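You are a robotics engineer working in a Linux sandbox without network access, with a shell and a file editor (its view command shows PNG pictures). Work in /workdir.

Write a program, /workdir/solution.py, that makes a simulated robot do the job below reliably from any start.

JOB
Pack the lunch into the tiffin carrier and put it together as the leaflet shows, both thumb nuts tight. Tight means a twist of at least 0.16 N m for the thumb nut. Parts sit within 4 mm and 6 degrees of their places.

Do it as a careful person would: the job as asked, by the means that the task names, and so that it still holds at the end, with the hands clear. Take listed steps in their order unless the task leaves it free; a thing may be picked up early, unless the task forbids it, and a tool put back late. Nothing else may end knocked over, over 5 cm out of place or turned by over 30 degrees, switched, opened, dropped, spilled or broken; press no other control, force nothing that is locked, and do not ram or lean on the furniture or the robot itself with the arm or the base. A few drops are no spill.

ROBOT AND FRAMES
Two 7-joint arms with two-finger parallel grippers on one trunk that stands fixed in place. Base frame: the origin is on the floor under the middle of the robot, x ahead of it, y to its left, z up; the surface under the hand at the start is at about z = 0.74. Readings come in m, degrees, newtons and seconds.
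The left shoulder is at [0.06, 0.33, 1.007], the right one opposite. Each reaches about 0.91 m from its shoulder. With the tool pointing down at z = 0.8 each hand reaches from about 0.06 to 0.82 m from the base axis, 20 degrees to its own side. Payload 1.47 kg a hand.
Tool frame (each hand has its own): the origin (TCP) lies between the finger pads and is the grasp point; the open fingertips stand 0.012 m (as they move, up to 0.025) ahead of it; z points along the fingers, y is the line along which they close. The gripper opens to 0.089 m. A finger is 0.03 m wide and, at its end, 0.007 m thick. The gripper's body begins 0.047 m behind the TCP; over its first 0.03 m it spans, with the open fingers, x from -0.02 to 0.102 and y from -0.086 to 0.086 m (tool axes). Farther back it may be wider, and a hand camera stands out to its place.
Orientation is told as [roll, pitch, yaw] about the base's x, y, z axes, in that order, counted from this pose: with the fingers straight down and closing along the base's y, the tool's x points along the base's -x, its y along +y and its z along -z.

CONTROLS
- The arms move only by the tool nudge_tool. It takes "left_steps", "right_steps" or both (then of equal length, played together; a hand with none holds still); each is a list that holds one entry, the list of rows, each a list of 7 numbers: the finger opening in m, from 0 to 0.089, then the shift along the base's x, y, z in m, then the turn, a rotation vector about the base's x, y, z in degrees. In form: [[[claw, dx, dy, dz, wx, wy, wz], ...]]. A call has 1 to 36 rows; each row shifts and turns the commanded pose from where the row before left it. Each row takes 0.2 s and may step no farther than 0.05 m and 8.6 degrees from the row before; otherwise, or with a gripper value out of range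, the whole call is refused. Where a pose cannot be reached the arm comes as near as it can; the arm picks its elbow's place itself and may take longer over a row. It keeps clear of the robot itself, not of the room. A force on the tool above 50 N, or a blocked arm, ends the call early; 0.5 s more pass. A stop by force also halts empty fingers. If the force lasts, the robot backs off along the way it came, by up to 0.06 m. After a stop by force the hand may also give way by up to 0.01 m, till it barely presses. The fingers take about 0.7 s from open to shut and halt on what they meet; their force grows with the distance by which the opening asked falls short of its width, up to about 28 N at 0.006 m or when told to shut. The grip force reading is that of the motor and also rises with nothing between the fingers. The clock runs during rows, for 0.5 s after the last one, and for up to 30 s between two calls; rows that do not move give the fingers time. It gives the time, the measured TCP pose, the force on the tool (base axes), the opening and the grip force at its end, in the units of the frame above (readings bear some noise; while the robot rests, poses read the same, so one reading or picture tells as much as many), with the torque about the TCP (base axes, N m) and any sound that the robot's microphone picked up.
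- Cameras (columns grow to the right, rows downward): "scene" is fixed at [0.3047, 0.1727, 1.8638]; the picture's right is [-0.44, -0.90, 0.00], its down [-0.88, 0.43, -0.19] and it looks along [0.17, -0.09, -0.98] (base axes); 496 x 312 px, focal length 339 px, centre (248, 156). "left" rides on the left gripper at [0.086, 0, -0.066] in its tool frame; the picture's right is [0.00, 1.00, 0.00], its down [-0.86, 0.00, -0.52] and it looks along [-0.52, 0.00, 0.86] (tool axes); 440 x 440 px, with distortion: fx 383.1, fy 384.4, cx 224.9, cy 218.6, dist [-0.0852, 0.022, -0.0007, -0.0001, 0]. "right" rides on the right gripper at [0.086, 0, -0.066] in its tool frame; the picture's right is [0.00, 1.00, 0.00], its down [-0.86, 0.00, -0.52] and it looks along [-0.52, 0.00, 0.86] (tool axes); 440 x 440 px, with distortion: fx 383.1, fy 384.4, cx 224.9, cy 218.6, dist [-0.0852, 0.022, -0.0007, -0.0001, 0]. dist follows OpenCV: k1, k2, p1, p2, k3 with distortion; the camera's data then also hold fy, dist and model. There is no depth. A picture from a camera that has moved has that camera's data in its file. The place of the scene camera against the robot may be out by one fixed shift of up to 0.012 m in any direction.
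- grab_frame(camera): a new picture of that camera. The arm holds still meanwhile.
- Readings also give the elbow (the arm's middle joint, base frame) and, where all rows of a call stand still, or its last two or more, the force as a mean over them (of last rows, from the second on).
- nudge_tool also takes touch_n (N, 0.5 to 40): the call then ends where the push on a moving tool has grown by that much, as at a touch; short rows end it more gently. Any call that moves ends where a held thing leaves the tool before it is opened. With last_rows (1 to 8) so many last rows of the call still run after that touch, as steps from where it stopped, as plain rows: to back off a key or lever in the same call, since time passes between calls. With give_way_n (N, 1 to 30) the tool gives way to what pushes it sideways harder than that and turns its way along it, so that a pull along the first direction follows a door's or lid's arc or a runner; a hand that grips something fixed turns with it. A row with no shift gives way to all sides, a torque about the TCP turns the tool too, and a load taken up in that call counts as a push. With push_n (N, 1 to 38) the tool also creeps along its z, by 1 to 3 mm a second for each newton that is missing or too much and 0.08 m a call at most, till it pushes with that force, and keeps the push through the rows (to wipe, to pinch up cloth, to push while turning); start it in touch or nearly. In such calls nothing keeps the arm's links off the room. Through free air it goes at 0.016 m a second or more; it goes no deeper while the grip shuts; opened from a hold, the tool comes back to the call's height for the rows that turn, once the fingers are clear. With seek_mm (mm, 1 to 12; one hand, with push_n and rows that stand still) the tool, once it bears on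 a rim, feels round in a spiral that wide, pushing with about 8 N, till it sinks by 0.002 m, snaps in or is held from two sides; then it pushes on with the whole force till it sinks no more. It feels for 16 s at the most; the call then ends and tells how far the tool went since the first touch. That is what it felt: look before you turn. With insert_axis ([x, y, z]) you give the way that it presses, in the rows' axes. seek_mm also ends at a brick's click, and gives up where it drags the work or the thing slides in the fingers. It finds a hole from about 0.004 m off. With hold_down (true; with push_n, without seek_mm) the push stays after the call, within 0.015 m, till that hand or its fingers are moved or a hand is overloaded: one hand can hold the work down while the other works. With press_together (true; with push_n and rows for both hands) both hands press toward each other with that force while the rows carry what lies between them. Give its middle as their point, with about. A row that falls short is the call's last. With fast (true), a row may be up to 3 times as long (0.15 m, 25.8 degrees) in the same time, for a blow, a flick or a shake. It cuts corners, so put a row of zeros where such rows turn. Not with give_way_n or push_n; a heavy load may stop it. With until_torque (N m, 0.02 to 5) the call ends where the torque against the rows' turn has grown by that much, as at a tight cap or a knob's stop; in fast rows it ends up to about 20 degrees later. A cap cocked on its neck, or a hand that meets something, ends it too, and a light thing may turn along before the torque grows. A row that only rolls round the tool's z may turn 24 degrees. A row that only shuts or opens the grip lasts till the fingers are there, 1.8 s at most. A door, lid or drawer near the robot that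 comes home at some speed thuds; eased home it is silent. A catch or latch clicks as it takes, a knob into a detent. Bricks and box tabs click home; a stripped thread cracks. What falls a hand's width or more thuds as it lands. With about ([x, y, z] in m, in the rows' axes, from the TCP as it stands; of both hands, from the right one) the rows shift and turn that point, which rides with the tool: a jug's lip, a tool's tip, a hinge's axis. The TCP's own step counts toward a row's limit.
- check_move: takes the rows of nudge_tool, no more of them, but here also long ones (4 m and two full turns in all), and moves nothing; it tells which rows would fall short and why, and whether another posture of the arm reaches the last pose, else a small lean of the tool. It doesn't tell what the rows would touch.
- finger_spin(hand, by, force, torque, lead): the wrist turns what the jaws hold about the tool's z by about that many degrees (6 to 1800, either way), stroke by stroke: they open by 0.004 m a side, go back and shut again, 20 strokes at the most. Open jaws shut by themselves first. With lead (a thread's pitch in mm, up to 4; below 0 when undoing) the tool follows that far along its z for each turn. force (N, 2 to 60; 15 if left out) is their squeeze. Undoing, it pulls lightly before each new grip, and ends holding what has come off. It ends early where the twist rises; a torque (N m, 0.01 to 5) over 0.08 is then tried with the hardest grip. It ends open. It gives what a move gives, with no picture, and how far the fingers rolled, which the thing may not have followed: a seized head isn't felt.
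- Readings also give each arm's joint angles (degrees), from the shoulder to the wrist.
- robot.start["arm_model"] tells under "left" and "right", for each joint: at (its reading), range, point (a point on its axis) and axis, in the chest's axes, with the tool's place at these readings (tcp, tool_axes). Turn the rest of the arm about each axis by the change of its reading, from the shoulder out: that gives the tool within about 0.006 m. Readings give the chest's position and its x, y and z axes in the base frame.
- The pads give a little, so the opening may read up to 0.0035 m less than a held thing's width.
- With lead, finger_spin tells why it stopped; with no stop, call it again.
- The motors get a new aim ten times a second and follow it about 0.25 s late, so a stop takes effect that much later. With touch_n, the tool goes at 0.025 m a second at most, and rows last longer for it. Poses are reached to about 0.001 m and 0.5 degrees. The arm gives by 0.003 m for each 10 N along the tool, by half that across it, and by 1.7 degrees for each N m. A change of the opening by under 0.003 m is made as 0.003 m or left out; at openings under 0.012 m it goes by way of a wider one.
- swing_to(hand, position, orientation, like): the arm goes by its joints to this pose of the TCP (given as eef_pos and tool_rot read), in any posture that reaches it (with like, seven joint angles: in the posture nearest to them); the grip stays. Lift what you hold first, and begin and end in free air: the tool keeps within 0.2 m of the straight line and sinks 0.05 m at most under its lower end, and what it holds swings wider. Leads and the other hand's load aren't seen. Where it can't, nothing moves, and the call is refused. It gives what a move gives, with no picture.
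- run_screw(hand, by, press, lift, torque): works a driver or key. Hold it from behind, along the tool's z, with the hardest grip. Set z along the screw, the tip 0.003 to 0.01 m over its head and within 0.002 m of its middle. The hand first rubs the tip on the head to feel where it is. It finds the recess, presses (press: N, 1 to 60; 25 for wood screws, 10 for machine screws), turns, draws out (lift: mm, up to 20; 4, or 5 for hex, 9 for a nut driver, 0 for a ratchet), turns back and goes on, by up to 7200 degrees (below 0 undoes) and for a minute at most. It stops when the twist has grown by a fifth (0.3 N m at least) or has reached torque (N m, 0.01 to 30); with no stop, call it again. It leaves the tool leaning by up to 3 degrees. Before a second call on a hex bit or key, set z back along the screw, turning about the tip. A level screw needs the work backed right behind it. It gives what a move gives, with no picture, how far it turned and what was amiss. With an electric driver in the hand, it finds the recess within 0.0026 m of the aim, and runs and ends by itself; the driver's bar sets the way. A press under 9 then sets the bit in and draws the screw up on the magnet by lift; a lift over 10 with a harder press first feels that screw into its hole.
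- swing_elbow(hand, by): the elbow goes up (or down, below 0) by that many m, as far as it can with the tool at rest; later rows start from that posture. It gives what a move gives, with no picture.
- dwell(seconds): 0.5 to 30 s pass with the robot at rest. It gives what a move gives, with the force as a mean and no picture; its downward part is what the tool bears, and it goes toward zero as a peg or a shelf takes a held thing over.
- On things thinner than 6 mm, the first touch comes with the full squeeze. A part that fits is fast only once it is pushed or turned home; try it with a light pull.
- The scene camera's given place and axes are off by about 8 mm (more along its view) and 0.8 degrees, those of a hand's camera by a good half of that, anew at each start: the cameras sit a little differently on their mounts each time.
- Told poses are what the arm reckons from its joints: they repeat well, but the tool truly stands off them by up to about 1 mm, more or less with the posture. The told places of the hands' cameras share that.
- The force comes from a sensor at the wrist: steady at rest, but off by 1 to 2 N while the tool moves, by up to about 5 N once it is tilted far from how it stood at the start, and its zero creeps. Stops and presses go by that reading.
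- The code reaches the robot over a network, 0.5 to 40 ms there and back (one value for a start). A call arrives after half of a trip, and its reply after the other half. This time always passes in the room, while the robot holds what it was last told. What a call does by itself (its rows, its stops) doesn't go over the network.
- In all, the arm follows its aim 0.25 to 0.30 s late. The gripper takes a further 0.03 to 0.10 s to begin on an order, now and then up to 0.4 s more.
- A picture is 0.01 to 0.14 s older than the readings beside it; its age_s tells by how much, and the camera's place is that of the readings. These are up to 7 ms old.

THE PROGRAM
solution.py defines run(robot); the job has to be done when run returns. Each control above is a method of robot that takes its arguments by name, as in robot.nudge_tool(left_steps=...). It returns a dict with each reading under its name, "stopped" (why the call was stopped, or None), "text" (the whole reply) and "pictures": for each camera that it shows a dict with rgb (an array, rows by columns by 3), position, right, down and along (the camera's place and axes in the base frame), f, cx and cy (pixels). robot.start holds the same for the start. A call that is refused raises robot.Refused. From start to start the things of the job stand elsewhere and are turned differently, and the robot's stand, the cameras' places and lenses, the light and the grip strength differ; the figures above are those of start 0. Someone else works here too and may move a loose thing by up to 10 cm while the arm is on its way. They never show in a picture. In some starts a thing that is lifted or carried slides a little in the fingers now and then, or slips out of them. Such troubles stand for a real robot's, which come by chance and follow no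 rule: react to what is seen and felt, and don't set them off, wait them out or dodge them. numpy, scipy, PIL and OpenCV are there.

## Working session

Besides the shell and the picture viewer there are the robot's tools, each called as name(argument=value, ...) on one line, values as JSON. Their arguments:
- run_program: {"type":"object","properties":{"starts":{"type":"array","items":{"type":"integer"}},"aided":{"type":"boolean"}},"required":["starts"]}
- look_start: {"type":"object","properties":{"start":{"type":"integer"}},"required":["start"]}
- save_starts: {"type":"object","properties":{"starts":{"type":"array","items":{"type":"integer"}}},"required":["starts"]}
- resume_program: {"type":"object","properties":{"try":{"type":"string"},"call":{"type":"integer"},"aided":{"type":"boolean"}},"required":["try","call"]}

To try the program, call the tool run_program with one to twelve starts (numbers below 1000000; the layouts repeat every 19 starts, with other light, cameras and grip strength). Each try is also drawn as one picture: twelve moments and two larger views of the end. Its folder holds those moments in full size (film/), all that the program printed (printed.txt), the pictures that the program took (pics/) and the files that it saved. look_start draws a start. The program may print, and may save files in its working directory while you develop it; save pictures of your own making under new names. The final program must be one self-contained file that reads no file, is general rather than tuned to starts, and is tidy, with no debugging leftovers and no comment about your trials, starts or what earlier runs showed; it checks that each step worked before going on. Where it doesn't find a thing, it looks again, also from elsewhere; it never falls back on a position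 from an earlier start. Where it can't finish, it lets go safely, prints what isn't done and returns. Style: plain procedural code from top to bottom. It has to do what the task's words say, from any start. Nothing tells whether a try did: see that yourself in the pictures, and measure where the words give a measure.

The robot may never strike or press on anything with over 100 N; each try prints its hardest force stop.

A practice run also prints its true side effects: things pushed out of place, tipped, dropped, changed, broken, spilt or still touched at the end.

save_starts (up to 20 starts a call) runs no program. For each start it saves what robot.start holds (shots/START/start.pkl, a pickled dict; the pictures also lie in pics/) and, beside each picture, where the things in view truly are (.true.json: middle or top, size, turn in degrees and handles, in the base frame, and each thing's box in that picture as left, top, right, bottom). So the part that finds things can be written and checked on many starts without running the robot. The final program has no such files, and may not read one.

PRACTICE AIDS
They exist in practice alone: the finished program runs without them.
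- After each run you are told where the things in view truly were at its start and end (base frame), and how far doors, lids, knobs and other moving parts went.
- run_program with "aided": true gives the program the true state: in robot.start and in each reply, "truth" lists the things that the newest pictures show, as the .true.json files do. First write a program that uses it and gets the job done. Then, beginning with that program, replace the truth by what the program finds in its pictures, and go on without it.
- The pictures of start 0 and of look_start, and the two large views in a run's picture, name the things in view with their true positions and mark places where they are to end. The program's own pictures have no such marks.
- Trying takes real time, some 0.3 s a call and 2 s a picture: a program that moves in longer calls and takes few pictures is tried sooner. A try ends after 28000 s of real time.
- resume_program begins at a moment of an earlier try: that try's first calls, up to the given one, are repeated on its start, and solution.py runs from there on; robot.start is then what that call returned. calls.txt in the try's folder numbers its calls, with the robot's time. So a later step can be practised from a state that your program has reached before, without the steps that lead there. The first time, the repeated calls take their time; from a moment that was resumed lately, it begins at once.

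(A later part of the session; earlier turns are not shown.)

```bash
cd /workdir && wc -l src/*.py && cat t37.py
```

```text
   394 src/a_base.py
    59 src/b_camera.py
   268 src/c_edges.py
   359 src/d_find.py
   138 src/e_look.py
   348 src/f_handle.py
   449 src/g_job.py
    61 src/z_collect.py
   103 src/z_debug.py
    15 src/z_drops.py
    13 src/z_exp.py
  2207 total
031 (resume 8) ok, stroke 0.22-0.27. swing() now uses a halfway pose near the wall. Next: aided debug run on 44,50-56.
032 (aided 44,50-56): 44 failed (pink tier slipped, then carrier not found), 52 failed (handle fallen), 56 many 'carrier not where it was', 50 arm blocked at call 3.
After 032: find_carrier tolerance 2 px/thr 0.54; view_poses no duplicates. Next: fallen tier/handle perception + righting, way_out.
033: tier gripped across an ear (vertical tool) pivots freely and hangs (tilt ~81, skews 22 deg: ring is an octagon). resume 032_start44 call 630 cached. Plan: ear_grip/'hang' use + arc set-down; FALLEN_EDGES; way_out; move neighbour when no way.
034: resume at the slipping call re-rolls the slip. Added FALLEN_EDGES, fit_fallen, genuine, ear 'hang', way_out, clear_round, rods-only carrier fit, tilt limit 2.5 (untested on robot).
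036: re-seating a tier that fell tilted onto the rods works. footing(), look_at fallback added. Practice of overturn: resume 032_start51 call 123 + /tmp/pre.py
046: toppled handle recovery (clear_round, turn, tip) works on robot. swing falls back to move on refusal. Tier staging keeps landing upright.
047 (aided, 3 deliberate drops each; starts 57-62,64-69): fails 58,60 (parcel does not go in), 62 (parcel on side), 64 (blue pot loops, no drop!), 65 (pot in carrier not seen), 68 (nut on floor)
"""t37.py RUN name i0-i1: locate, then plan."""
from dev import *
G=build(*ALL); globals().update({k:v for k,v in G.items() if k not in('grid',)}); run='/workdir/runs/'+sys.argv[1]; n=sys.argv[2]
L=pickle.load(open(run+'/log.pkl','rb'))
a,b=map(int,sys.argv[3].split('-')); restore(G,run,b); V=[pic(G,run,i,L) for i in range(a,b+1)]; G['look_closer']=lambda *a:False
if b-a>3: find_loose_parts(V)
else: locate(n,V,area_round(PLACES[n][:3,3],.14),.745)
print('way',way_out(n))
for k in range(4):
    t=time.time(); H=holds(n,HANDS); print([(h['hand'],h['use'],round(float(h['cost']),2),round(float(h['width']),3)) for h in H[:6]])
    p=plan(n,HANDS)
    if not p: print('none'); break
    h,seat,rest=p; print(h['hand'],h['use'],'lean %.0f'%(180-tilt_of(h['part']@h['grip'])),'seat' if seat is not None else (rest[:3,3].round(3),'y%.0f t%.0f'%(heading_of(rest[:3,0]),tilt_of(rest)),posture(h['hand'],landing(h,rest)[-1])[0].round()),'%.1fs'%(time.time()-t))
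    if seat is not None: break
    PLACES[n]=rest if fallen(rest) else shift(*rest[:2,3],ground_height(rest[None,:3,3])[0])@turn(z=heading_of(rest[:3,0]))
```

```bash
cd /workdir && cat src/f_handle.py
```

```text
# ---------------------------------------------------------------- taking and putting down

def wall_spot(angle, heading):
    return 0.0595 * np.cos(np.radians(angle)), 0.0595 * np.sin(np.radians(angle)), 0.045, heading


GRIPS = {  # spots held (x, y, z, heading; the part's axes), how far behind them the TCP stands, width, squeeze
    "frame": (((ROD_OFFSET, 0, 0.1845, 90), (ROD_OFFSET, 0, 0.1845, -90)), 0.0, 0.006, 0.006),
    "tier": ((wall_spot(63, -27), wall_spot(-63, 27)), 0.014, 0.006, 0.006),
    "parcel": (((0, 0, 0.016, 0),), 0.016, 0.052, 0.003), "noodles": (((0, 0, 0.015, 0),), 0.014, 0.053, 0.004),
    "pot": (((0, 0, 0.025, 0),), 0.0155, 0.042, 0.003), "lid": (((0, 0, 0.023, 0),), 0.015, 0.021, 0.021),
    "handle": (((0, 0, 0.0683, 0),), 0.014, 0.0155, 0.0155), "nut": (((0, 0, 0.009, 0),), 0.02, 0.024, 0.024)}
SLANTS = {  # leans and rolls of the tool with which a part can go straight into the carrier
    "noodles": ((8, 0),), "handle": ((0, 0), (0, 12), (0, -12), (0, 24), (0, -24))}
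PLAY = {  # how a held part may shift and turn, in the tool's axes
    "tier": (0.0007, 0.0005, 0.002, 0.7, 1.5, 1.5), "handle": (0.0005, 0.0005, 0.002, 1, 1, 0.5),
    "lid": (0.001, 0.0005, 0.002, 1, 2, 0), "nut": (0.0007, 0.0005, 0.001, 0.7, 2, 0)}
TIPPING_LEAN = 45
HANGING_LENGTH = 0.163  # of a tier under the ear by which it is held
LAYING_ARC = np.radians(np.linspace(80, 36, 8))  # how steep the line from the table to that ear is while the tier is laid over
SOFT_GRIP = 4.5  # N
FOOD = (*SOFT, "pot")


def wide_enough(name, width):
    return min(IDLE_OPENING, width + (0.007 if in_carrier(name) else 0.012 if kind_of(name) == "nut" else 0.018))


def grasp_at(name, base, spot, lean, roll=0):
    kind = kind_of(name)
    return base @ tool(spot[:3], spot[3], lean) @ turn(x=roll) @ shift(np.clip(lean / 30, -1, 1) * 0.006 * (kind == "nut"), 0, -GRIPS[kind][1])


def closing_lines(name):
    """The directions in which the jaws can shut on a fallen part, each with the part's width there."""
    pose, size = PLACES[name], np.ptp(SHAPES[kind_of(name)], axis=0)
    if kind_of(name) not in ROUND:
        return zip(pose[:3, :3].T, size)
    sides = np.cross([UP] if tilt_of(pose) < 135 else ring(1, 0, 12)[:6], pose[:3, 2])
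    return [(side / length(side), size[0]) for side in sides] + [(pose[:3, 2], size[2])]


def fallen_grasps(name):
    """Ways to hold a part that has fallen over: leaning, to tip it up, or from above, to turn it to a handier heading."""
    pose = PLACES[name]
    for (line, width), sign, lean in itertools.product(closing_lines(name), (1, -1), (TIPPING_LEAN, 0, 15, -15)):
        slope = np.degrees(np.arcsin(np.clip(sign * line[2], -1, 1)))
        base = shift(*middle(name, pose)) @ turn(z=heading_of(sign * line) + 90) @ turn(x=-slope)
        tipping = lean == TIPPING_LEAN
        if abs(slope) < 40 and (not tipping or abs(slope) < 20 and (base[:3, 0] @ pose[:3, 2] < -0.5 or tilt_of(pose) > 135)):
            cost = (not tipping) + abs(slope) / 60 + 0.3 * abs(line @ pose[:3, 2])
            yield pose, grasp_at(name, base, (0, 0, 0, 0), lean), width, "tip" if tipping else "turn", cost


def fallen_handle_grasps(name):
    """The handle is tipped up held across its posts; to bring it where that can be done, its bars or a sleeve serve too."""
    pose = PLACES[name]
    foot = heading_of(-pose[:3, 2])
    yield pose, tool(apply(pose, 0.063 * UP) + 0.0166 * UP, foot, TIPPING_LEAN), 0.0748, "tip", 0.0
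    spots = ((0, 0.06, 0, 0.0748), (0, 0.056, 90, 0.04), (ROD_OFFSET, 0.017, 0, 0.018), (-ROD_OFFSET, 0.017, 0, 0.018))
    for (x, z, heading, width), angle, lean in itertools.product(spots, (0, 180), (0, 15, -15)):
        hold = tool(apply(pose, np.array([x, 0, z])), foot + heading + angle, lean) @ shift(z=0.005 - abs(lean) / 4000 - fingertip(width))
        yield pose, hold, width, "turn", 1 + 5 * abs(x) + abs(lean) / 50


def ear_grip(slant, heading):
    """A grip across a tier's ear; the fingers point at the tier's middle, or with a slant of 90 the way that it is open."""
    return shift(ROD_OFFSET, 0, 0.039) @ turn(y=90 + slant) @ tool((-0.005, 0, 0.017), heading)


def fallen_tier_grasps(name):
    """Held across an ear, a tier swings down between the fingers and hangs there."""
    for angle, slant, heading in itertools.product((0, 180), range(90, -1, -15), (0, 180)):
        part = PLACES[name] @ turn(z=angle)
        hold = part @ ear_grip(slant, heading)
        if tilt_of(hold) > 115:
            yield part, hold, 0.0175, "hang", (180 - tilt_of(hold)) / 100 - part[2, 0]


def grasps(name):
    """Ways to hold a part as it stands: its pose (turned where it is symmetric), the tool's, the width, the use and a cost."""
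    kind = kind_of(name)
    spots, _, width, _ = GRIPS[kind]
    for angle, spot in itertools.product(range(0, 360, 15 if kind in ROUND else 180), spots):
        part = PLACES[name] @ turn(z=angle)
        for lean, roll in SLANTS.get(kind, ((0, 0),)):
            yield part, grasp_at(name, part, spot, lean, roll), width, "fit", abs(roll) / 60
        for lean in (15, -15, 30):
            yield part, grasp_at(name, part, spot, lean), width, "move", 0.3 + abs(lean) / 100
        for lean in (0, 15, -15, 30) * (kind == "parcel"):
            yield part, grasp_at(name, part, (*spot[:3], 90), lean), 0.038, "move", 0.4 + abs(lean) / 100


def cramped_grasps(name, plain):
    """Grasps that get a part out of a tier where it lies amiss: off its middle or aslant, to keep off wall and rods."""
    rolls, lifts = ((0,), (0, 0.004)) if kind_of(name) in ROUND and not fallen(PLACES[name]) else ((0, 6, -6, 12, -12), (0, 0.004, 0.008))
    for (part, pose, width, use, cost), aside, roll, higher in itertools.product(plain, (0, 0.006, -0.006, 0.01, -0.01), rolls, lifts):
        cramped = shift(z=higher) @ pose @ shift(z=0.015) @ turn(x=roll) @ shift(aside, 0, -0.015)
        yield part, cramped, width, "move" if use == "fit" else use, cost + 30 * abs(aside) + abs(roll) / 40 + 60 * higher


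def sinking(pose, opening):
    """How far the fingertips would reach under the height that they have to keep over the ground."""
    tips = np.vstack([apply(pose, corners(box)) for width in (opening, opening - 0.012) for box in finger_boxes(max(width, 0))[:2]])
    tips = np.vstack(np.linspace(tips, tips.reshape(-1, 2, 4, 3)[:, ::-1].reshape(-1, 3), 9))
    return (ground_height(tips, 0.003) + 0.0015 - tips[:, 2]).max()


def approach(hand, pose):
    """The way down to a pose: from travel height, by a place to look from, and along the fingers at last."""
    near = pose @ shift(z=-0.03)
    hover = above(hand, near, near[2, 3] + 0.055)
    return [above(hand, hover, TRAVEL_HEIGHT), hover, near, pose]


def effort(hand, pose, opening, cloud, least_room=0.004):
    """What it costs to go to a pose; infinite if the arm cannot or the gripper would touch something."""
    if not (reachable(hand, pose) and clearance(pose, opening, cloud) > least_room and reachable(hand, pose @ shift(z=-0.03))):
        return np.inf
    way = approach(hand, pose)
    room = min(clearance(start + share * (end - start), opening, cloud) for start, end in zip(way, way[1:]) for share in (0.33, 0.67, 1))
    joints, span = posture(hand, pose)
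    if room < least_room or not reachable(hand, way[0]):
        return np.inf
    return 30 * max(0, 0.016 - room) + 300 * max(0, 0.004 - room) + abs(joints[6]) / 900 + 3 * max(0, span - 0.58) + 2 * length((way[0] - pose)[:2, 3])


def holds(name, hands):
    """The feasible ways to take a part, cheapest first."""
    cloud, cramped, options = obstacles(name), in_carrier(name) and kind_of(name) in FOOD, []
    after_fall = {"handle": fallen_handle_grasps, "tier": fallen_tier_grasps}.get(kind_of(name), fallen_grasps)
    plain = after_fall(name) if fallen(PLACES[name]) else grasps(name)
    for part, pose, width, use, cost in cramped_grasps(name, plain) if cramped else plain:
        opening = wide_enough(name, width)
        lift = max(0.0, sinking(pose, opening))
        pose = shift(z=lift) @ pose
        for hand in hands if lift < 0.0045 else ():
            options.append({"name": name, "hand": hand, "part": part, "grip": inverse(part) @ pose, "width": width, "use": use,
                            "cost": cost + 60 * lift + effort(hand, pose, opening, cloud, 0.0005 if cramped else 0.004)})
    return sorted([option for option in options if option["cost"] < np.inf], key=lambda option: option["cost"])


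def grip_force(hand):
    return STATE["reading"][hand + "_grip_force"]


def check_hold(hold):
    hand = hold["hand"]
    between = gap(hand) > STATE["opening"][hand] + 0.0005 or grip_force(hand) > 1.2
    if not between or not -0.005 - 0.003 * (kind_of(hold["name"]) in SOFT) < gap(hand) - hold["width"] < 0.003:
        raise Setback(f"the {hold['name']} is not held as it should be")


def shut_on(hold):
    """Shuts the fingers on a part; on soft food a little farther each time, until the grip is just firm."""
    hand, kind = hold["hand"], kind_of(hold["name"])
    opening = max(0.0, hold["width"] - GRIPS[kind][3])
    set_opening(hand, hold["width"] + 0.003)
    set_opening(hand, opening)
    for _ in range(3 * (kind in SOFT)):
        if grip_force(hand) > SOFT_GRIP - 1.2:
            break
        opening -= (SOFT_GRIP - grip_force(hand)) / 2400
        set_opening(hand, opening + 0.006)
        set_opening(hand, opening)
    check_hold(hold)


def carry_height(hold):
    """Height of the TCP at which the held part passes over the rods, or the frame over all the rest."""
    under = (hold["part"] @ hold["grip"])[2, 3] - apply(hold["part"], SHAPES[kind_of(hold["name"])])[:, 2].min()
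    if hold["use"] == "hang":
        under = HANGING_LENGTH + 0.017
    return max(TRAVEL_HEIGHT, under + (0.84 if hold["name"] == "frame" else PLACES["frame"][2, 3] + ROD_TOP + 0.012))


def reach_for(name, hand, pose, step):
    """Goes to a pose at a part; the shorter the step, the lighter the touch that stops it."""
    if move(hand, pose, step=step, touch_n=1.5 + 900 * step):
        raise Setback(f"the fingers met something at the {name}")


def still_there(name, views):
    pose = fit_part(name, views, PLACES[name], FREE / 4, (8, 6, 4, 3)) if views else PLACES[name]
    return not views or match(name, views, pose) > 0.25 and length(middle(name, pose) - middle(name, PLACES[name])) < 0.006


def way_out(name):
    """The shortest level shift that brings a part out from under its neighbours without pushing them."""
    own, cloud = cloud_of(name), obstacles(name)
    cloud = cloud[(cloud[:, 2] > own[:, 2].min() + 0.004) & (distance_to(cloud, own) < 0.12)]
    sides, low = ConvexHull(own[:, :2]).equations, cloud[:, 2] < own[:, 2].max()

    def overlap(points, way):
        return -((points[:, :2] - way[:2]) @ sides[:, :2].T + sides[:, 2]).max(axis=1).min(initial=1.0)
    if in_carrier(name) or tilt_of(PLACES[name]) > 10 or overlap(cloud, np.zeros(3)) < -0.001:
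        return np.zeros(3)
    allowed = max(0.0, overlap(cloud[low], np.zeros(3))) + 0.001
    ways = (way for distance in np.arange(1, 20) * 0.006 for way in ring(distance, 0.003, 36) if overlap(cloud, way) < -0.005)
    return next((way for way in ways if all(overlap(cloud[low], step) < allowed for step in np.linspace(0, way, 12))), np.zeros(3))


def take(hold, views):
    """Takes a part, with two more looks on the way down; gives up, and tells so, if the part has moved."""
    name, hand, centre = hold["name"], hold["hand"], middle(hold["name"], hold["part"])
    spread = (LEVEL if tilt_of(hold["part"]) < 0.1 else FREE) / 3
    travel(hand, approach(hand, hold["part"] @ hold["grip"])[1])
    views = prepared(name, views + [take_picture(hand)], centre)
    pose = fit_part(name, views, hold["part"], spread, (6, 4, 3, 2.5))
    if match(name, views[-1:], pose) < 0.3:
        return False
    hold["part"] = PLACES[name] = pose
    *_, near, grasp = approach(hand, pose @ hold["grip"])
    set_opening(hand, wide_enough(name, hold["width"]))
    reach_for(name, hand, near, 0.005)
    if not still_there(name, prepared(name, [take_picture(hand)], centre)):
        return False
    reach_for(name, hand, grasp, 0.001 if kind_of(name) in SOFT else 0.003)
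    settle(hand, grasp)
    hold["grip"] = inverse(pose) @ tool_pose(hand)
    shut_on(hold)
    STATE["hold"] = hold
    way = HANGING_LENGTH * UP if hold["use"] == "hang" else way_out(name)
    for step in (way * UP, way) if way.any() else ():
        move(hand, shift(*step) @ grasp, step=0.008)
    rise(hand, carry_height(hold))
    check_hold(hold)
    return True


def measure_hold(hold):
    """Sees how the part sits in the fingers now, since it may slide there; returns the view."""
    kind = kind_of(hold["name"])
    check_hold(hold)
    view = take_picture(hold["hand"])
    if kind in HELD_EDGES and not fallen(hold["part"]):
        start, edges, axes = view["tool"] @ inverse(hold["grip"]), HELD_EDGES[kind], shift(z=GRIPS[kind][0][0][2])
        axes[:3, :3] = hold["grip"][:3, :3]
        fits = [(fit_edges([view], shift(z=-drop) @ start, edges, np.array(PLAY[kind]), (14, 9, 6, 4, 3), axes), drop) for drop in (0, 0.004, 0.008)]
        score, pose = max(((edge_score([view], pose, edges, 1.0) - 8 * drop, pose) for pose, drop in fits), key=lambda fit: fit[0])
        if score > 0.4:
            hold["grip"] = inverse(pose) @ view["tool"]
    return view


def let_go(hold, goal):
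    """Opens the fingers a little and draws them off the part."""
    hand = hold["hand"]
    PLACES[hold["name"]] = goal
    set_opening(hand, hold["width"] + (0.006 if kind_of(hold["name"]) in ("parcel", "pot") else 0.011))
    play(hand, [np.zeros(6)] * 2)
    STATE["hold"] = None
    move(hand, tool_pose(hand) @ shift(z=-0.03), step=0.01)
    rise(hand)
    set_opening(hand, IDLE_OPENING)


def lower(hand, distance, force=2.5):
    """Goes down until a touch; returns the distance that was left."""
    end = shift(z=-distance) @ tool_pose(hand)
    for left, step in ((0.008, 0.004), (0.0, 0.001)):
        drop = tool_pose(hand)[2, 3] - end[2, 3] - left
        count = int(np.ceil(drop / step))
        if count > 0 and play(hand, [np.r_[0, 0, -drop / count, 0, 0, 0]] * count + [np.zeros(6)], touch_n=force):
            break
    return tool_pose(hand)[2, 3] - end[2, 3]


def landing(hold, goal):
    """The tool's poses from where a part touches the ground to where it is let go; a hanging tier is laid over in an arc."""
    if hold["use"] != "hang":
        return [goal @ hold["grip"]]
    end = goal @ ear_grip(-18, 180 * (hold["grip"][1, 1] > 0))
    arc = apply(turn(z=heading_of(goal[:3, 0])), HANGING_LENGTH * np.c_[np.cos(LAYING_ARC), 0 * LAYING_ARC, np.sin(LAYING_ARC)])
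    return [shift(*point) @ end for point in arc - arc[-1]]


def put_down(hold, goal):
    hand = hold["hand"]
    travel(hand, approach(hand, landing(hold, goal)[0])[1], carry_height(hold))
    measure_hold(hold)
    first, *rest = landing(hold, goal)
    settle(hand, shift(z=0.025) @ first)
    lower(hand, 0.05 if rest else 0.025 if kind_of(hold["name"]) in SOFT else 0.029)
    higher = tool_pose(hand)[2, 3] - first[2, 3]
    if higher > 0.016:
        raise Setback(f"the {hold['name']} came down on something")
    for index, pose in enumerate(rest, 1):
        move(hand, shift(z=higher * (1 - (index / len(rest)) ** 3)) @ pose, step=0.006)
    STATE["brought"].pop(hold["name"], None)
    let_go(hold, goal)


def level_spots(radius):
    """Spots on the boards, between them and on to the wall where a thing of some radius stands level."""
    outline = np.vstack([apply(pose, rectangle(size)) for pose, size in STATE["boards"]])[:, :2]
    at_wall = [(x, STATE["wall"]) for x, _ in outline[np.argsort(outline[:, 1])[:2]]]
    hull = cv2.convexHull(np.vstack([outline, at_wall]).astype(np.float32))
    grid = ground_grid(*TABLE_AREA)[::8, ::8].reshape(-1, 2)
    spots = np.array([(x, y, 0) for x, y in grid.tolist() if cv2.pointPolygonTest(hull, (x, y), True) > radius])
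    spots[:, 2] = ground_height(spots, radius)
    return spots[spots[:, 2] == ground_height(spots, -radius)]


def distance_to(spots, cloud):
    return length(spots[:, None, :2] - cloud[:, :2]).min(axis=1)


def rest_attitude(hold):
    """How a held part is to be set down: level; a fallen one with its foot along x, and tipped up if it is held for that."""
    part = hold["part"]
    if hold["use"] in ("fit", "move"):
        return np.eye(4)
    if hold["use"] == "hang":
        return turn(y=-25)
    if hold["name"] == "handle":
        return turn(z=-90) @ turn(x=92 * (hold["use"] == "turn"))
    line = (part @ hold["grip"])[:3, 1]
    part = turn(x=np.degrees(np.arcsin(line[2]))) @ turn(z=-90 - heading_of(line)) @ part
    attitude = turn(z=-heading_of(-part[:3, 2] if tilt_of(part) < 135 else (part @ hold["grip"])[:3, 0])) @ part
    tipping = TIPPING_LEAN + 30  # any farther, and the camera would meet the table
    return turn(y=tipping * (hold["use"] == "tip")) @ attitude


def free_rests(hold, keep_clear):
    """Poses in which to set a held part down with room round it, the handiest first."""
    name, hand = hold["name"], hold["hand"]
    radius = length(SHAPES[kind_of(name)][:, :2]).max()
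    cloud, spots = obstacles(name), level_spots(min(radius, 0.04) + 0.012)
    room = np.minimum(distance_to(spots, cloud) - radius, distance_to(spots, keep_clear) - max(0.13, radius + 0.09))
    reach = {side: length((spots - SHOULDER[side])[:, :2]) for side in HANDS}
    cost = 8 * np.maximum(0, 0.06 - room) + np.abs(reach[hand] - 0.52) + np.maximum(0, reach[other(hand)] - 0.66) / 2
    attitude, opening, offered = rest_attitude(hold), hold["width"] + 0.012, []
    for spot in spots[room > 0.012][np.argsort(cost[room > 0.012])]:
        if any(length(spot - earlier) < spacing for earlier, spacing in offered):
            continue
        options = []
        for angle in (0, 30, -30) if hold["use"] == "turn" else range(0, 360, 30):
            goal = resting(name, spot, turn(z=heading_of(spot - SHOULDER[hand]) + angle) @ attitude)
            goal = shift(z=max(0.0, sinking(landing(hold, goal)[-1], opening))) @ goal
            wobbly = name == "handle" and np.ptp(ground_height(apply(goal, SHAPES[name] * 1.1))) > 0
            options.append((np.inf if wobbly else max(effort(hand, pose, opening, cloud) for pose in landing(hold, goal)[::7]), angle, goal))
        feasible = min(options)[0] < np.inf
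        offered.append((spot, 0.045 if feasible else 0.025))
        if feasible:
            yield min(options)[2]
```

```bash
cd /workdir && cat src/g_job.py
```

```text
# ---------------------------------------------------------------- putting parts in

HOPS = [(0, 0, 0)] + [hop for size in (1, 2) for hop in (
    *[(*point[:2], 0) for point in ring(0.0012 * size, 0, 6)], (0, 0.0006 * size, 0.45 * size), (0, -0.0006 * size, 0.45 * size),
    (0, 0.0006 * size, -0.45 * size), (0, -0.0006 * size, -0.45 * size))]
HOLE_HEIGHT = {"tier": 0.036, "handle": 0.0, "nut": 0.0}
SIDEWAYS = {"parcel": 0.0285, "pot": 0.028, "nut": ROD_OFFSET}
PARCEL_ROLL = shift(z=0.0165) @ turn(x=7) @ shift(z=-0.014)  # lets the camera's strut pass the rod
SNUG, TIGHT, FIRM = 0.06, 0.18, 0.23  # N m
NUT_GRIP_HEIGHT = 0.029
NUT_FLIP = shift(z=0.0184) @ turn(x=180)  # turns a nut over and leaves its wheel in place


def seats(name):
    """The free places for a part, in the frame's axes."""
    kind = kind_of(name)
    taken = [seat[:3, 3] for other, seat in STATE["packed"].items() if kind_of(other) == kind and kind in SIDEWAYS]
    places = [turn(z=angle) @ shift(SIDEWAYS.get(kind, 0.0), 0, SEATS[name]) for angle in (0, 180)]
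    places = [place for place in places if all(length(place[:3, 3] - spot) > 0.03 for spot in taken)]
    return [place @ turn(z=angle) for place in places for angle in (range(0, 360, 30) if kind in ("lid", "nut") else (0,))]


def best_seat(hold):
    """The place that the hand serves most easily with this grip, or None."""
    options = []
    for seat in seats(hold["name"]):
        pose = PLACES["frame"] @ seat @ hold["grip"]
        if reachable(hold["hand"], pose) and reachable(hold["hand"], shift(z=max(0.0, carry_height(hold) - pose[2, 3])) @ pose):
            options.append((abs(posture(hold["hand"], pose)[0][6]) + 300 * length((pose[:3, 3] - PLACES[hold["name"]][:3, 3])[:2]), seat))
    return min(options, key=lambda option: option[0])[1] if options else None


def leads_on(name, rest):
    """True if a part that is set down in a pose can be taken from there to its seat, or to be tipped up."""
    settled = rest if fallen(rest) else resting(name, footing(name, *middle(name, rest)[:2]), turn(z=heading_of(rest[:3, 0])))
    present, PLACES[name] = PLACES[name], settled
    useful = any(hold["use"] == "tip" or hold["use"] == "fit" and best_seat(hold) is not None for hold in holds(name, HANDS))
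    PLACES[name] = present
    return useful


def plan(name, hands, keep_clear=None):
    """A way to take a part and where to bring it: to its seat if one grip serves for that, else to a free spot."""
    options = holds(name, hands)
    for hold in options if keep_clear is None else ():
        seat = best_seat(hold) if hold["use"] == "fit" else None
        if seat is not None:
            return hold, seat, None
    for hold in options[:12]:
        rests = free_rests(hold, np.vstack([PLACES["frame"][:3, 3], *([] if keep_clear is None else [keep_clear])]))
        for first in rests:
            return hold, None, next((rest for rest in itertools.chain([first], rests) if keep_clear is not None or leads_on(name, rest)), first)
    return None


def look_and_plan(name, keep_clear=None):
    """Plans from the near views of the hand that is to take a part; returns the plan and the views."""
    rough = plan(name, HANDS, keep_clear)
    if not rough and keep_clear is None:
        clear_round(name)
        rough = plan(name, HANDS)
    first = rough[0]["hand"] if rough else HANDS[int(PLACES[name][1, 3] < 0.05)]
    for hand in (first, other(first)):
        if keep_clear is None:
            measure_carrier(hand)
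        views = look_at(hand, name)
        way = plan(name, (hand,), keep_clear)
        if way:
            return *way, views
    raise Setback(f"there is no way to take the {name}")


def carrier_seen(hold, view):
    """How well the carrier shows at its place, beside the held part."""
    hidden = outline_mask(view, apply(view["tool"] @ inverse(hold["grip"]), SHAPES[kind_of(hold["name"])]))
    views = [{**view, "free": view["free"] & (hidden == 0)}]
    return max(edge_score(views, pose, edges_of("frame", pose), 2.0)
               for pose in (PLACES["frame"], fit_part("frame", views, PLACES["frame"], LEVEL / 5, (7, 4))))


def aimed_at_rod(view, goal):
    """A nut's goal moved onto the end of its rod as a near view shows it."""
    start, spread = shift(*goal[:2, 3], PLACES["frame"][2, 3]), np.array([0.002, 0.002, 0.0002, 0, 0, 0])
    pose = fit_edges([view], start, stacked(ROD_END, SLEEVE), spread, (6, 4))
    pose = fit_edges([view], pose, ROD_END, spread / 3, (3, 2.5, 2))
    return shift(*(pose - start)[:2, 3]) @ goal if edge_score([view], pose, ROD_END, 1.0) > 0.4 else goal


def upside_down(hold, view):
    """True if a held nut shows its collar on top."""
    pose = view["tool"] @ inverse(hold["grip"])
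    upright, overturned = (match("nut", [view], fit_part("nut", [view], start, FREE / 4, (6, 4, 3))) for start in (pose, pose @ NUT_FLIP))
    return overturned > upright


def bring_over(hold, goal):
    """Carries a part to above its place and checks there how it is held and where the carrier stands; returns the goal."""
    pose = goal @ hold["grip"]
    travel(hold["hand"], shift(z=max(0.0, carry_height(hold) - pose[2, 3])) @ pose, carry_height(hold))
    view = measure_hold(hold)
    if carrier_seen(hold, view) < 0.45:
        raise Setback("the carrier has moved")
    if kind_of(hold["name"]) != "nut":
        return goal
    if upside_down(hold, view):
        raise Setback(f"the {hold['name']} is upside down")
    return aimed_at_rod(view, goal)


def thread_on(hold, goal):
    """Brings the holes of a part onto the rods, trying round about if it stands on their tips."""
    hand = hold["hand"]
    entry = shift(z=ROD_TOP - SEATS[hold["name"]] - HOLE_HEIGHT[kind_of(hold["name"])] + 0.005)
    for x, y, angle in [hop for hop in HOPS if not hop[2] or kind_of(hold["name"]) != "nut"]:
        settle(hand, entry @ goal @ shift(x, y) @ turn(z=angle) @ hold["grip"])
        if lower(hand, 0.0105) < 0.002:
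            return
        move(hand, shift(z=0.007) @ tool_pose(hand))
        measure_hold(hold)
    raise Setback(f"the {hold['name']} does not go onto the rods")


def height_left(hold, goal):
    return tool_pose(hold["hand"])[2, 3] - (goal @ hold["grip"])[2, 3]


def slide_home(hold, goal):
    """Lowers a part onto its seat; where it catches on the way, the hand gives way to the side."""
    hand = hold["hand"]
    for x, y, _ in HOPS[:7]:
        move(hand, shift(x / 2, y / 2) @ tool_pose(hand))
        lower(hand, height_left(hold, goal) + 0.003, 5)
        if height_left(hold, goal) > 0.0015:
            measure_hold(hold)
        if height_left(hold, goal) < 0.0025:
            return
        move(hand, shift(-x / 2, -y / 2, 0.002) @ tool_pose(hand))
    raise Setback(f"the {hold['name']} does not go down onto its seat")


def lay_in(hold, goal):
    """Lays food or the lid in from above."""
    name, hand = hold["name"], hold["hand"]
    settle(hand, shift(z=max(0.02, 0.95 - (goal @ hold["grip"])[2, 3])) @ goal @ hold["grip"])
    if name == "lid":
        slide_home(hold, goal)
    elif lower(hand, height_left(hold, goal) + 0.002 * (kind_of(name) == "pot")) > 0.014:
        raise Setback(f"the {name} does not go into its tier")


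def run_down(hand):
    """Spins the nut between the fingers until it is snug."""
    for _ in range(5):
        stopped = command("finger_spin", hand=hand, by=1800, lead=1.0, torque=SNUG, force=15)
        STATE["opening"][hand] = gap(hand)
        if stopped:
            break
    if "torque asked for" not in str(stopped):
        raise Setback(f"the nut did not come snug: {stopped}")


def leave_nut(hand):
    set_opening(hand, 0.034)
    move(hand, shift(z=0.03) @ tool_pose(hand), step=0.01)
    rise(hand)
    set_opening(hand, IDLE_OPENING)


def spin_home(name, hand):
    """Runs a nut down to its seat. The first one is eased off again, since alone it would lever the stack up."""
    run_down(hand)
    if name == "nut 1":
        set_opening(hand, 0.0)
        move(hand, tool_pose(hand) @ turn(z=-70))
    leave_nut(hand)


def screw_on(hold, goal):
    hand = hold["hand"]
    lower(hand, height_left(hold, goal) - 0.003, 2.5)
    set_opening(hand, 0.03)
    STATE["hold"] = None
    nut = tool_pose(hand) @ inverse(hold["grip"])
    settle(hand, tool(nut[:3, 3] + NUT_GRIP_HEIGHT * UP, heading_of(tool_pose(hand)[:3, 0])))
    spin_home(hold["name"], hand)


def fit_packed(name, views):
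    """The pose that the pictures show for a packed part, and how well it fits."""
    views = prepared(name, views, middle(name, PLACES[name]))
    starts = [shift(z=higher) @ PLACES[name] for higher in ((0, 0.007) if kind_of(name) == "nut" else (0,))]
    poses = [fit_part(name, views, start, LEVEL if kind_of(name) in SOFT else FREE, (8, 6, 4, 3, 2.5)) for start in starts]
    return max(((pose, match(name, views, pose)) for pose in poses), key=lambda fit: fit[1])


def on_both_rods(views):
    """False if the carrier's fit has followed a part that has missed one of the rods."""
    rods = carrier_edges((), 0.155)
    return min(edge_score(views, PLACES["frame"], rods[side * rods[:, 0] > 0], 2.0) for side in (1, -1)) > 0.22


def sits(name, views):
    pose, score = fit_packed(name, views)
    miss = inverse(PLACES[name]) @ pose
    turned = 0 if kind_of(name) in ROUND else abs(heading_of(miss[:3, 0]))
    weights = (1, 1, 0.3 if kind_of(name) == "nut" and miss[2, 3] > 0 else 1.6)  # a high nut has yet to be run down
    placed = length(miss[:3, 3] * weights) < 0.004 and max(turned, tilt_of(miss)) < (6 if kind_of(name) in SMALL else 2.5)
    return score > 0.35 and placed and genuine(name, views, pose) and (kind_of(name) not in ("tier", "handle") or on_both_rods(views))


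def confirm(name, seat, hand):
    """Checks in new pictures whether a part sits at its place, and if so notes it as packed."""
    before, STATE["packed"][name] = dict(PLACES), seat
    try:
        if sits(name, measure_carrier(hand)):
            return True
    except Setback as setback:
        print(f"No view of the {name} at its place: {setback}.")
    del STATE["packed"][name]
    PLACES.update(before)
    return False


def install(name):
    """Brings a part to its place in the carrier, by way of a free spot if it needs another grip."""
    if name in STATE["brought"] and confirm(name, *STATE["brought"][name]):
        if kind_of(name) == "nut":
            spin_home(name, reach_nut(name))
        return
    if not STATE["packed"]:
        stand_frame()
    for _ in range(8):
        hold, seat, rest, views = look_and_plan(name)
        if not take(hold, views):
            continue
        if seat is None:
            put_down(hold, rest)
            continue
        STATE["brought"][name] = seat, hold["hand"]
        goal = bring_over(hold, PLACES["frame"] @ seat @ (PARCEL_ROLL if kind_of(name) == "parcel" else np.eye(4)))
        if kind_of(name) in HOLE_HEIGHT:
            thread_on(hold, goal)
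        if kind_of(name) == "nut":
            screw_on(hold, goal)
        else:
            (slide_home if kind_of(name) in HOLE_HEIGHT else lay_in)(hold, goal)
            let_go(hold, goal)
        if not confirm(name, seat, hold["hand"]):
            raise Setback(f"the {name} does not sit at its place")
        return
    raise Setback(f"the {name} could not be taken in a useful way")


def turning_grip(name):
    """The hand and the heading with which a nut on its rod is turned most easily."""
    options = []
    for hand, heading in itertools.product(HANDS, range(0, 360, 15)):
        pose = tool(PLACES[name][:3, 3] + NUT_GRIP_HEIGHT * UP, heading)
        if reachable(hand, pose) and reachable(hand, shift(z=0.05) @ pose):
            joints, span = posture(hand, pose)
            options.append((abs(joints[6]) / 900 + span, hand, heading))
    if not options:
        raise Setback(f"the {name} is out of reach")
    return min(options)[1:]


def twist(hand):
    return STATE["reading"][hand + "_moment"][2]


def stroke(hand):
    """Turns the nut between the open fingers on in short steps; returns the greatest twist that it withstood at rest."""
    start, zero, twists = tool_pose(hand), twist(hand), [0.0]
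    set_opening(hand, 0.0)
    while len(twists) <= 20 and twists[-1] < FIRM:
        play(hand, [np.r_[0, 0, 0, 0, 0, -2.5], np.zeros(6), np.zeros(6)])
        twists.append(twist(hand) - zero)
    set_opening(hand, 0.034)
    settle(hand, start)
    return max(twists)


def reach_nut(name):
    """Brings open fingers round a nut on its rod; returns the hand."""
    hand, heading = turning_grip(name)
    pose, score = fit_packed(name, measure_carrier(hand))
    if score < 0.35:
        raise Setback(f"the {name} is not on its rod")
    grasp = tool((*pose[:2, 3], max(PLACES[name][2, 3], pose[2, 3] - 0.001) + NUT_GRIP_HEIGHT), heading)
    travel(hand, shift(z=0.03) @ grasp)
    set_opening(hand, 0.036)
    reach_for(name, hand, grasp, 0.003)
    settle(hand, grasp)
    return hand


def tighten(name):
    hand = reach_nut(name)
    heading = heading_of(tool_pose(hand)[:3, 0])
    for _ in range(8):
        withstood = stroke(hand)
        if withstood >= TIGHT and tool_pose(hand)[2, 3] < PLACES[name][2, 3] + NUT_GRIP_HEIGHT + 0.003:
            leave_nut(hand)
            return
        if withstood < SNUG:
            run_down(hand)
            settle(hand, tool(tool_pose(hand)[:3, 3], heading))
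    raise Setback(f"the {name} does not come tight on its seat")


# ---------------------------------------------------------------- making room

def workable(pose):
    """True if both hands can serve a carrier that stands at this pose."""
    return all(reachable(hand, tool(apply(pose, np.array([side * ROD_OFFSET, 0, 0.26])), heading_of(side * pose[:3, 0])))
               and reachable(hand, tool(pose[:3, 3] + 0.29 * UP, heading_of(pose[:3, 0]) + 90 * side + 90))
               for hand in HANDS for side in (1, -1))


def stands_level(pose):
    foot = apply(pose, SHAPES["frame"][:64])
    margin = 0.0 if pose is PLACES["frame"] else 0.008
    return tilt_of(pose) < 1 and np.ptp(np.r_[table_height(foot, margin), table_height(foot[:48], -0.02)]) == 0


def in_the_way(spot):
    return [name for name in SEATS if distance_to(spot[None], cloud_of(name))[0] < (0.09 if kind_of(name) in ("tier", "lid") else 0.11)]


def work_place():
    """Where the carrier is best put together: within the reach of both hands, with as little as may be to move for it."""
    options = []
    poses = [PLACES["frame"]] + [shift(*spot) @ turn(z=90 + np.clip(350 * spot[1], -35, 35)) for spot in level_spots(0.07)]
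    for pose in poses:
        reach = max(length((pose[:3, 3] - SHOULDER[hand])[:2]) for hand in HANDS)
        if reach < 0.68 and stands_level(pose):
            moves = sum(1 if kind_of(name) in SMALL else 2.5 for name in in_the_way(pose[:3, 3]))
            options.append((moves + (pose is not PLACES["frame"]) + 20 * max(0, reach - 0.57) + 9 * (not workable(pose)), pose))
    return min(options, key=lambda option: option[0])[1]


def set_aside(name, spot):
    for _ in range(5):
        if name not in in_the_way(spot):
            return
        hold, _, rest, views = look_and_plan(name, spot)
        if take(hold, views):
            put_down(hold, rest)
    raise Setback(f"the {name} is still in the way")


def clear_round(name):
    """Sets aside the nearest loose part beside a part that can be taken."""
    own, spot = cloud_of(name), middle(name, PLACES[name])
    near = sorted((distance_to(cloud_of(other), own).min(), other) for other in SEATS if other != name and other not in STATE["packed"])
    for distance, neighbour in near:
        if distance < 0.06 and plan(neighbour, HANDS, spot):
            hold, _, rest, views = look_and_plan(neighbour, spot)
            if take(hold, views):
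                put_down(hold, rest)
            return


def frame_move(goal):
    """A grip on a rod with which the frame can be brought to a pose, and that pose (or the same turned about)."""
    cloud = obstacles("frame")
    options = [(hold["cost"] + effort(hold["hand"], end @ hold["grip"], 0.024, cloud), hold, end)
               for hold in holds("frame", HANDS) for end in (goal, goal @ turn(z=180))]
    cost, hold, end = min(options, key=lambda option: option[0], default=(np.inf, None, None))
    if cost == np.inf:
        raise Setback("there is no way to move the frame")
    return hold, end


def stand_frame():
    """Stands the frame where both hands can work on it, with room round it."""
    goal = work_place()
    moving = goal is not PLACES["frame"]
    for name in in_the_way(goal[:3, 3]):
        set_aside(name, goal[:3, 3])
    if moving:
        views = look_at(frame_move(goal)[0]["hand"], "frame")
        hold, end = frame_move(goal)
        if not take(hold, views):
            raise Setback("the frame has moved")
        put_down(hold, end)


# ---------------------------------------------------------------- the job

def free_hands():
    """Sets down what is held, and lifts both hands clear."""
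    hold = STATE.get("hold")
    if hold:
        try:
            put_down(hold, hold["part"] if hold["name"] == "frame" else next(free_rests(hold, PLACES["frame"][None, :3, 3]), hold["part"]))
        except Setback:
            STATE["hold"] = None
            lower(hold["hand"], (tool_pose(hold["hand"]) @ inverse(hold["grip"]))[2, 3] - TABLE)
    STATE["hold"] = None
    for hand in HANDS:
        set_opening(hand, min(IDLE_OPENING, max(gap(hand) + 0.006, 0.015)))
        rise(hand)
        set_opening(hand, IDLE_OPENING)


def take_stock():
    views = survey()
    map_table(views)
    if STATE["packed"]:
        find_carrier(views, TABLE_AREA)
    find_loose_parts(views)


def persist(step, *arguments):
    """Does a step; after a setback it frees the hands, looks round and tries again."""
    for attempt in range(8):
        try:
            if attempt:
                free_hands()
            if attempt and step is not explore:
                take_stock()
            return step(*arguments)
        except Setback as setback:
            print(f"Setback: {setback}.")
    raise Setback(f"gave up after {attempt + 1} attempts")


def run(robot):
    STATE.update(robot=robot, reading=robot.start, hold=None)
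    for hand in HANDS:
        set_opening(hand, IDLE_OPENING)
    try:
        persist(explore)
        for name in SEATS:
            persist(install, name)
        for name in ("nut 1", "nut 2") * 2:
            persist(tighten, name)
        print("The carrier is packed and both nuts are tight.")
    except Setback as setback:
        print(f"Not done ({setback}):", ", ".join([name for name in SEATS if name not in STATE["packed"]] + ["tightening the nuts"]))
    try:
        free_hands()
        for hand in HANDS:
            park(hand)
    except Setback as setback:
        print(f"The hands are not parked: {setback}.")
```

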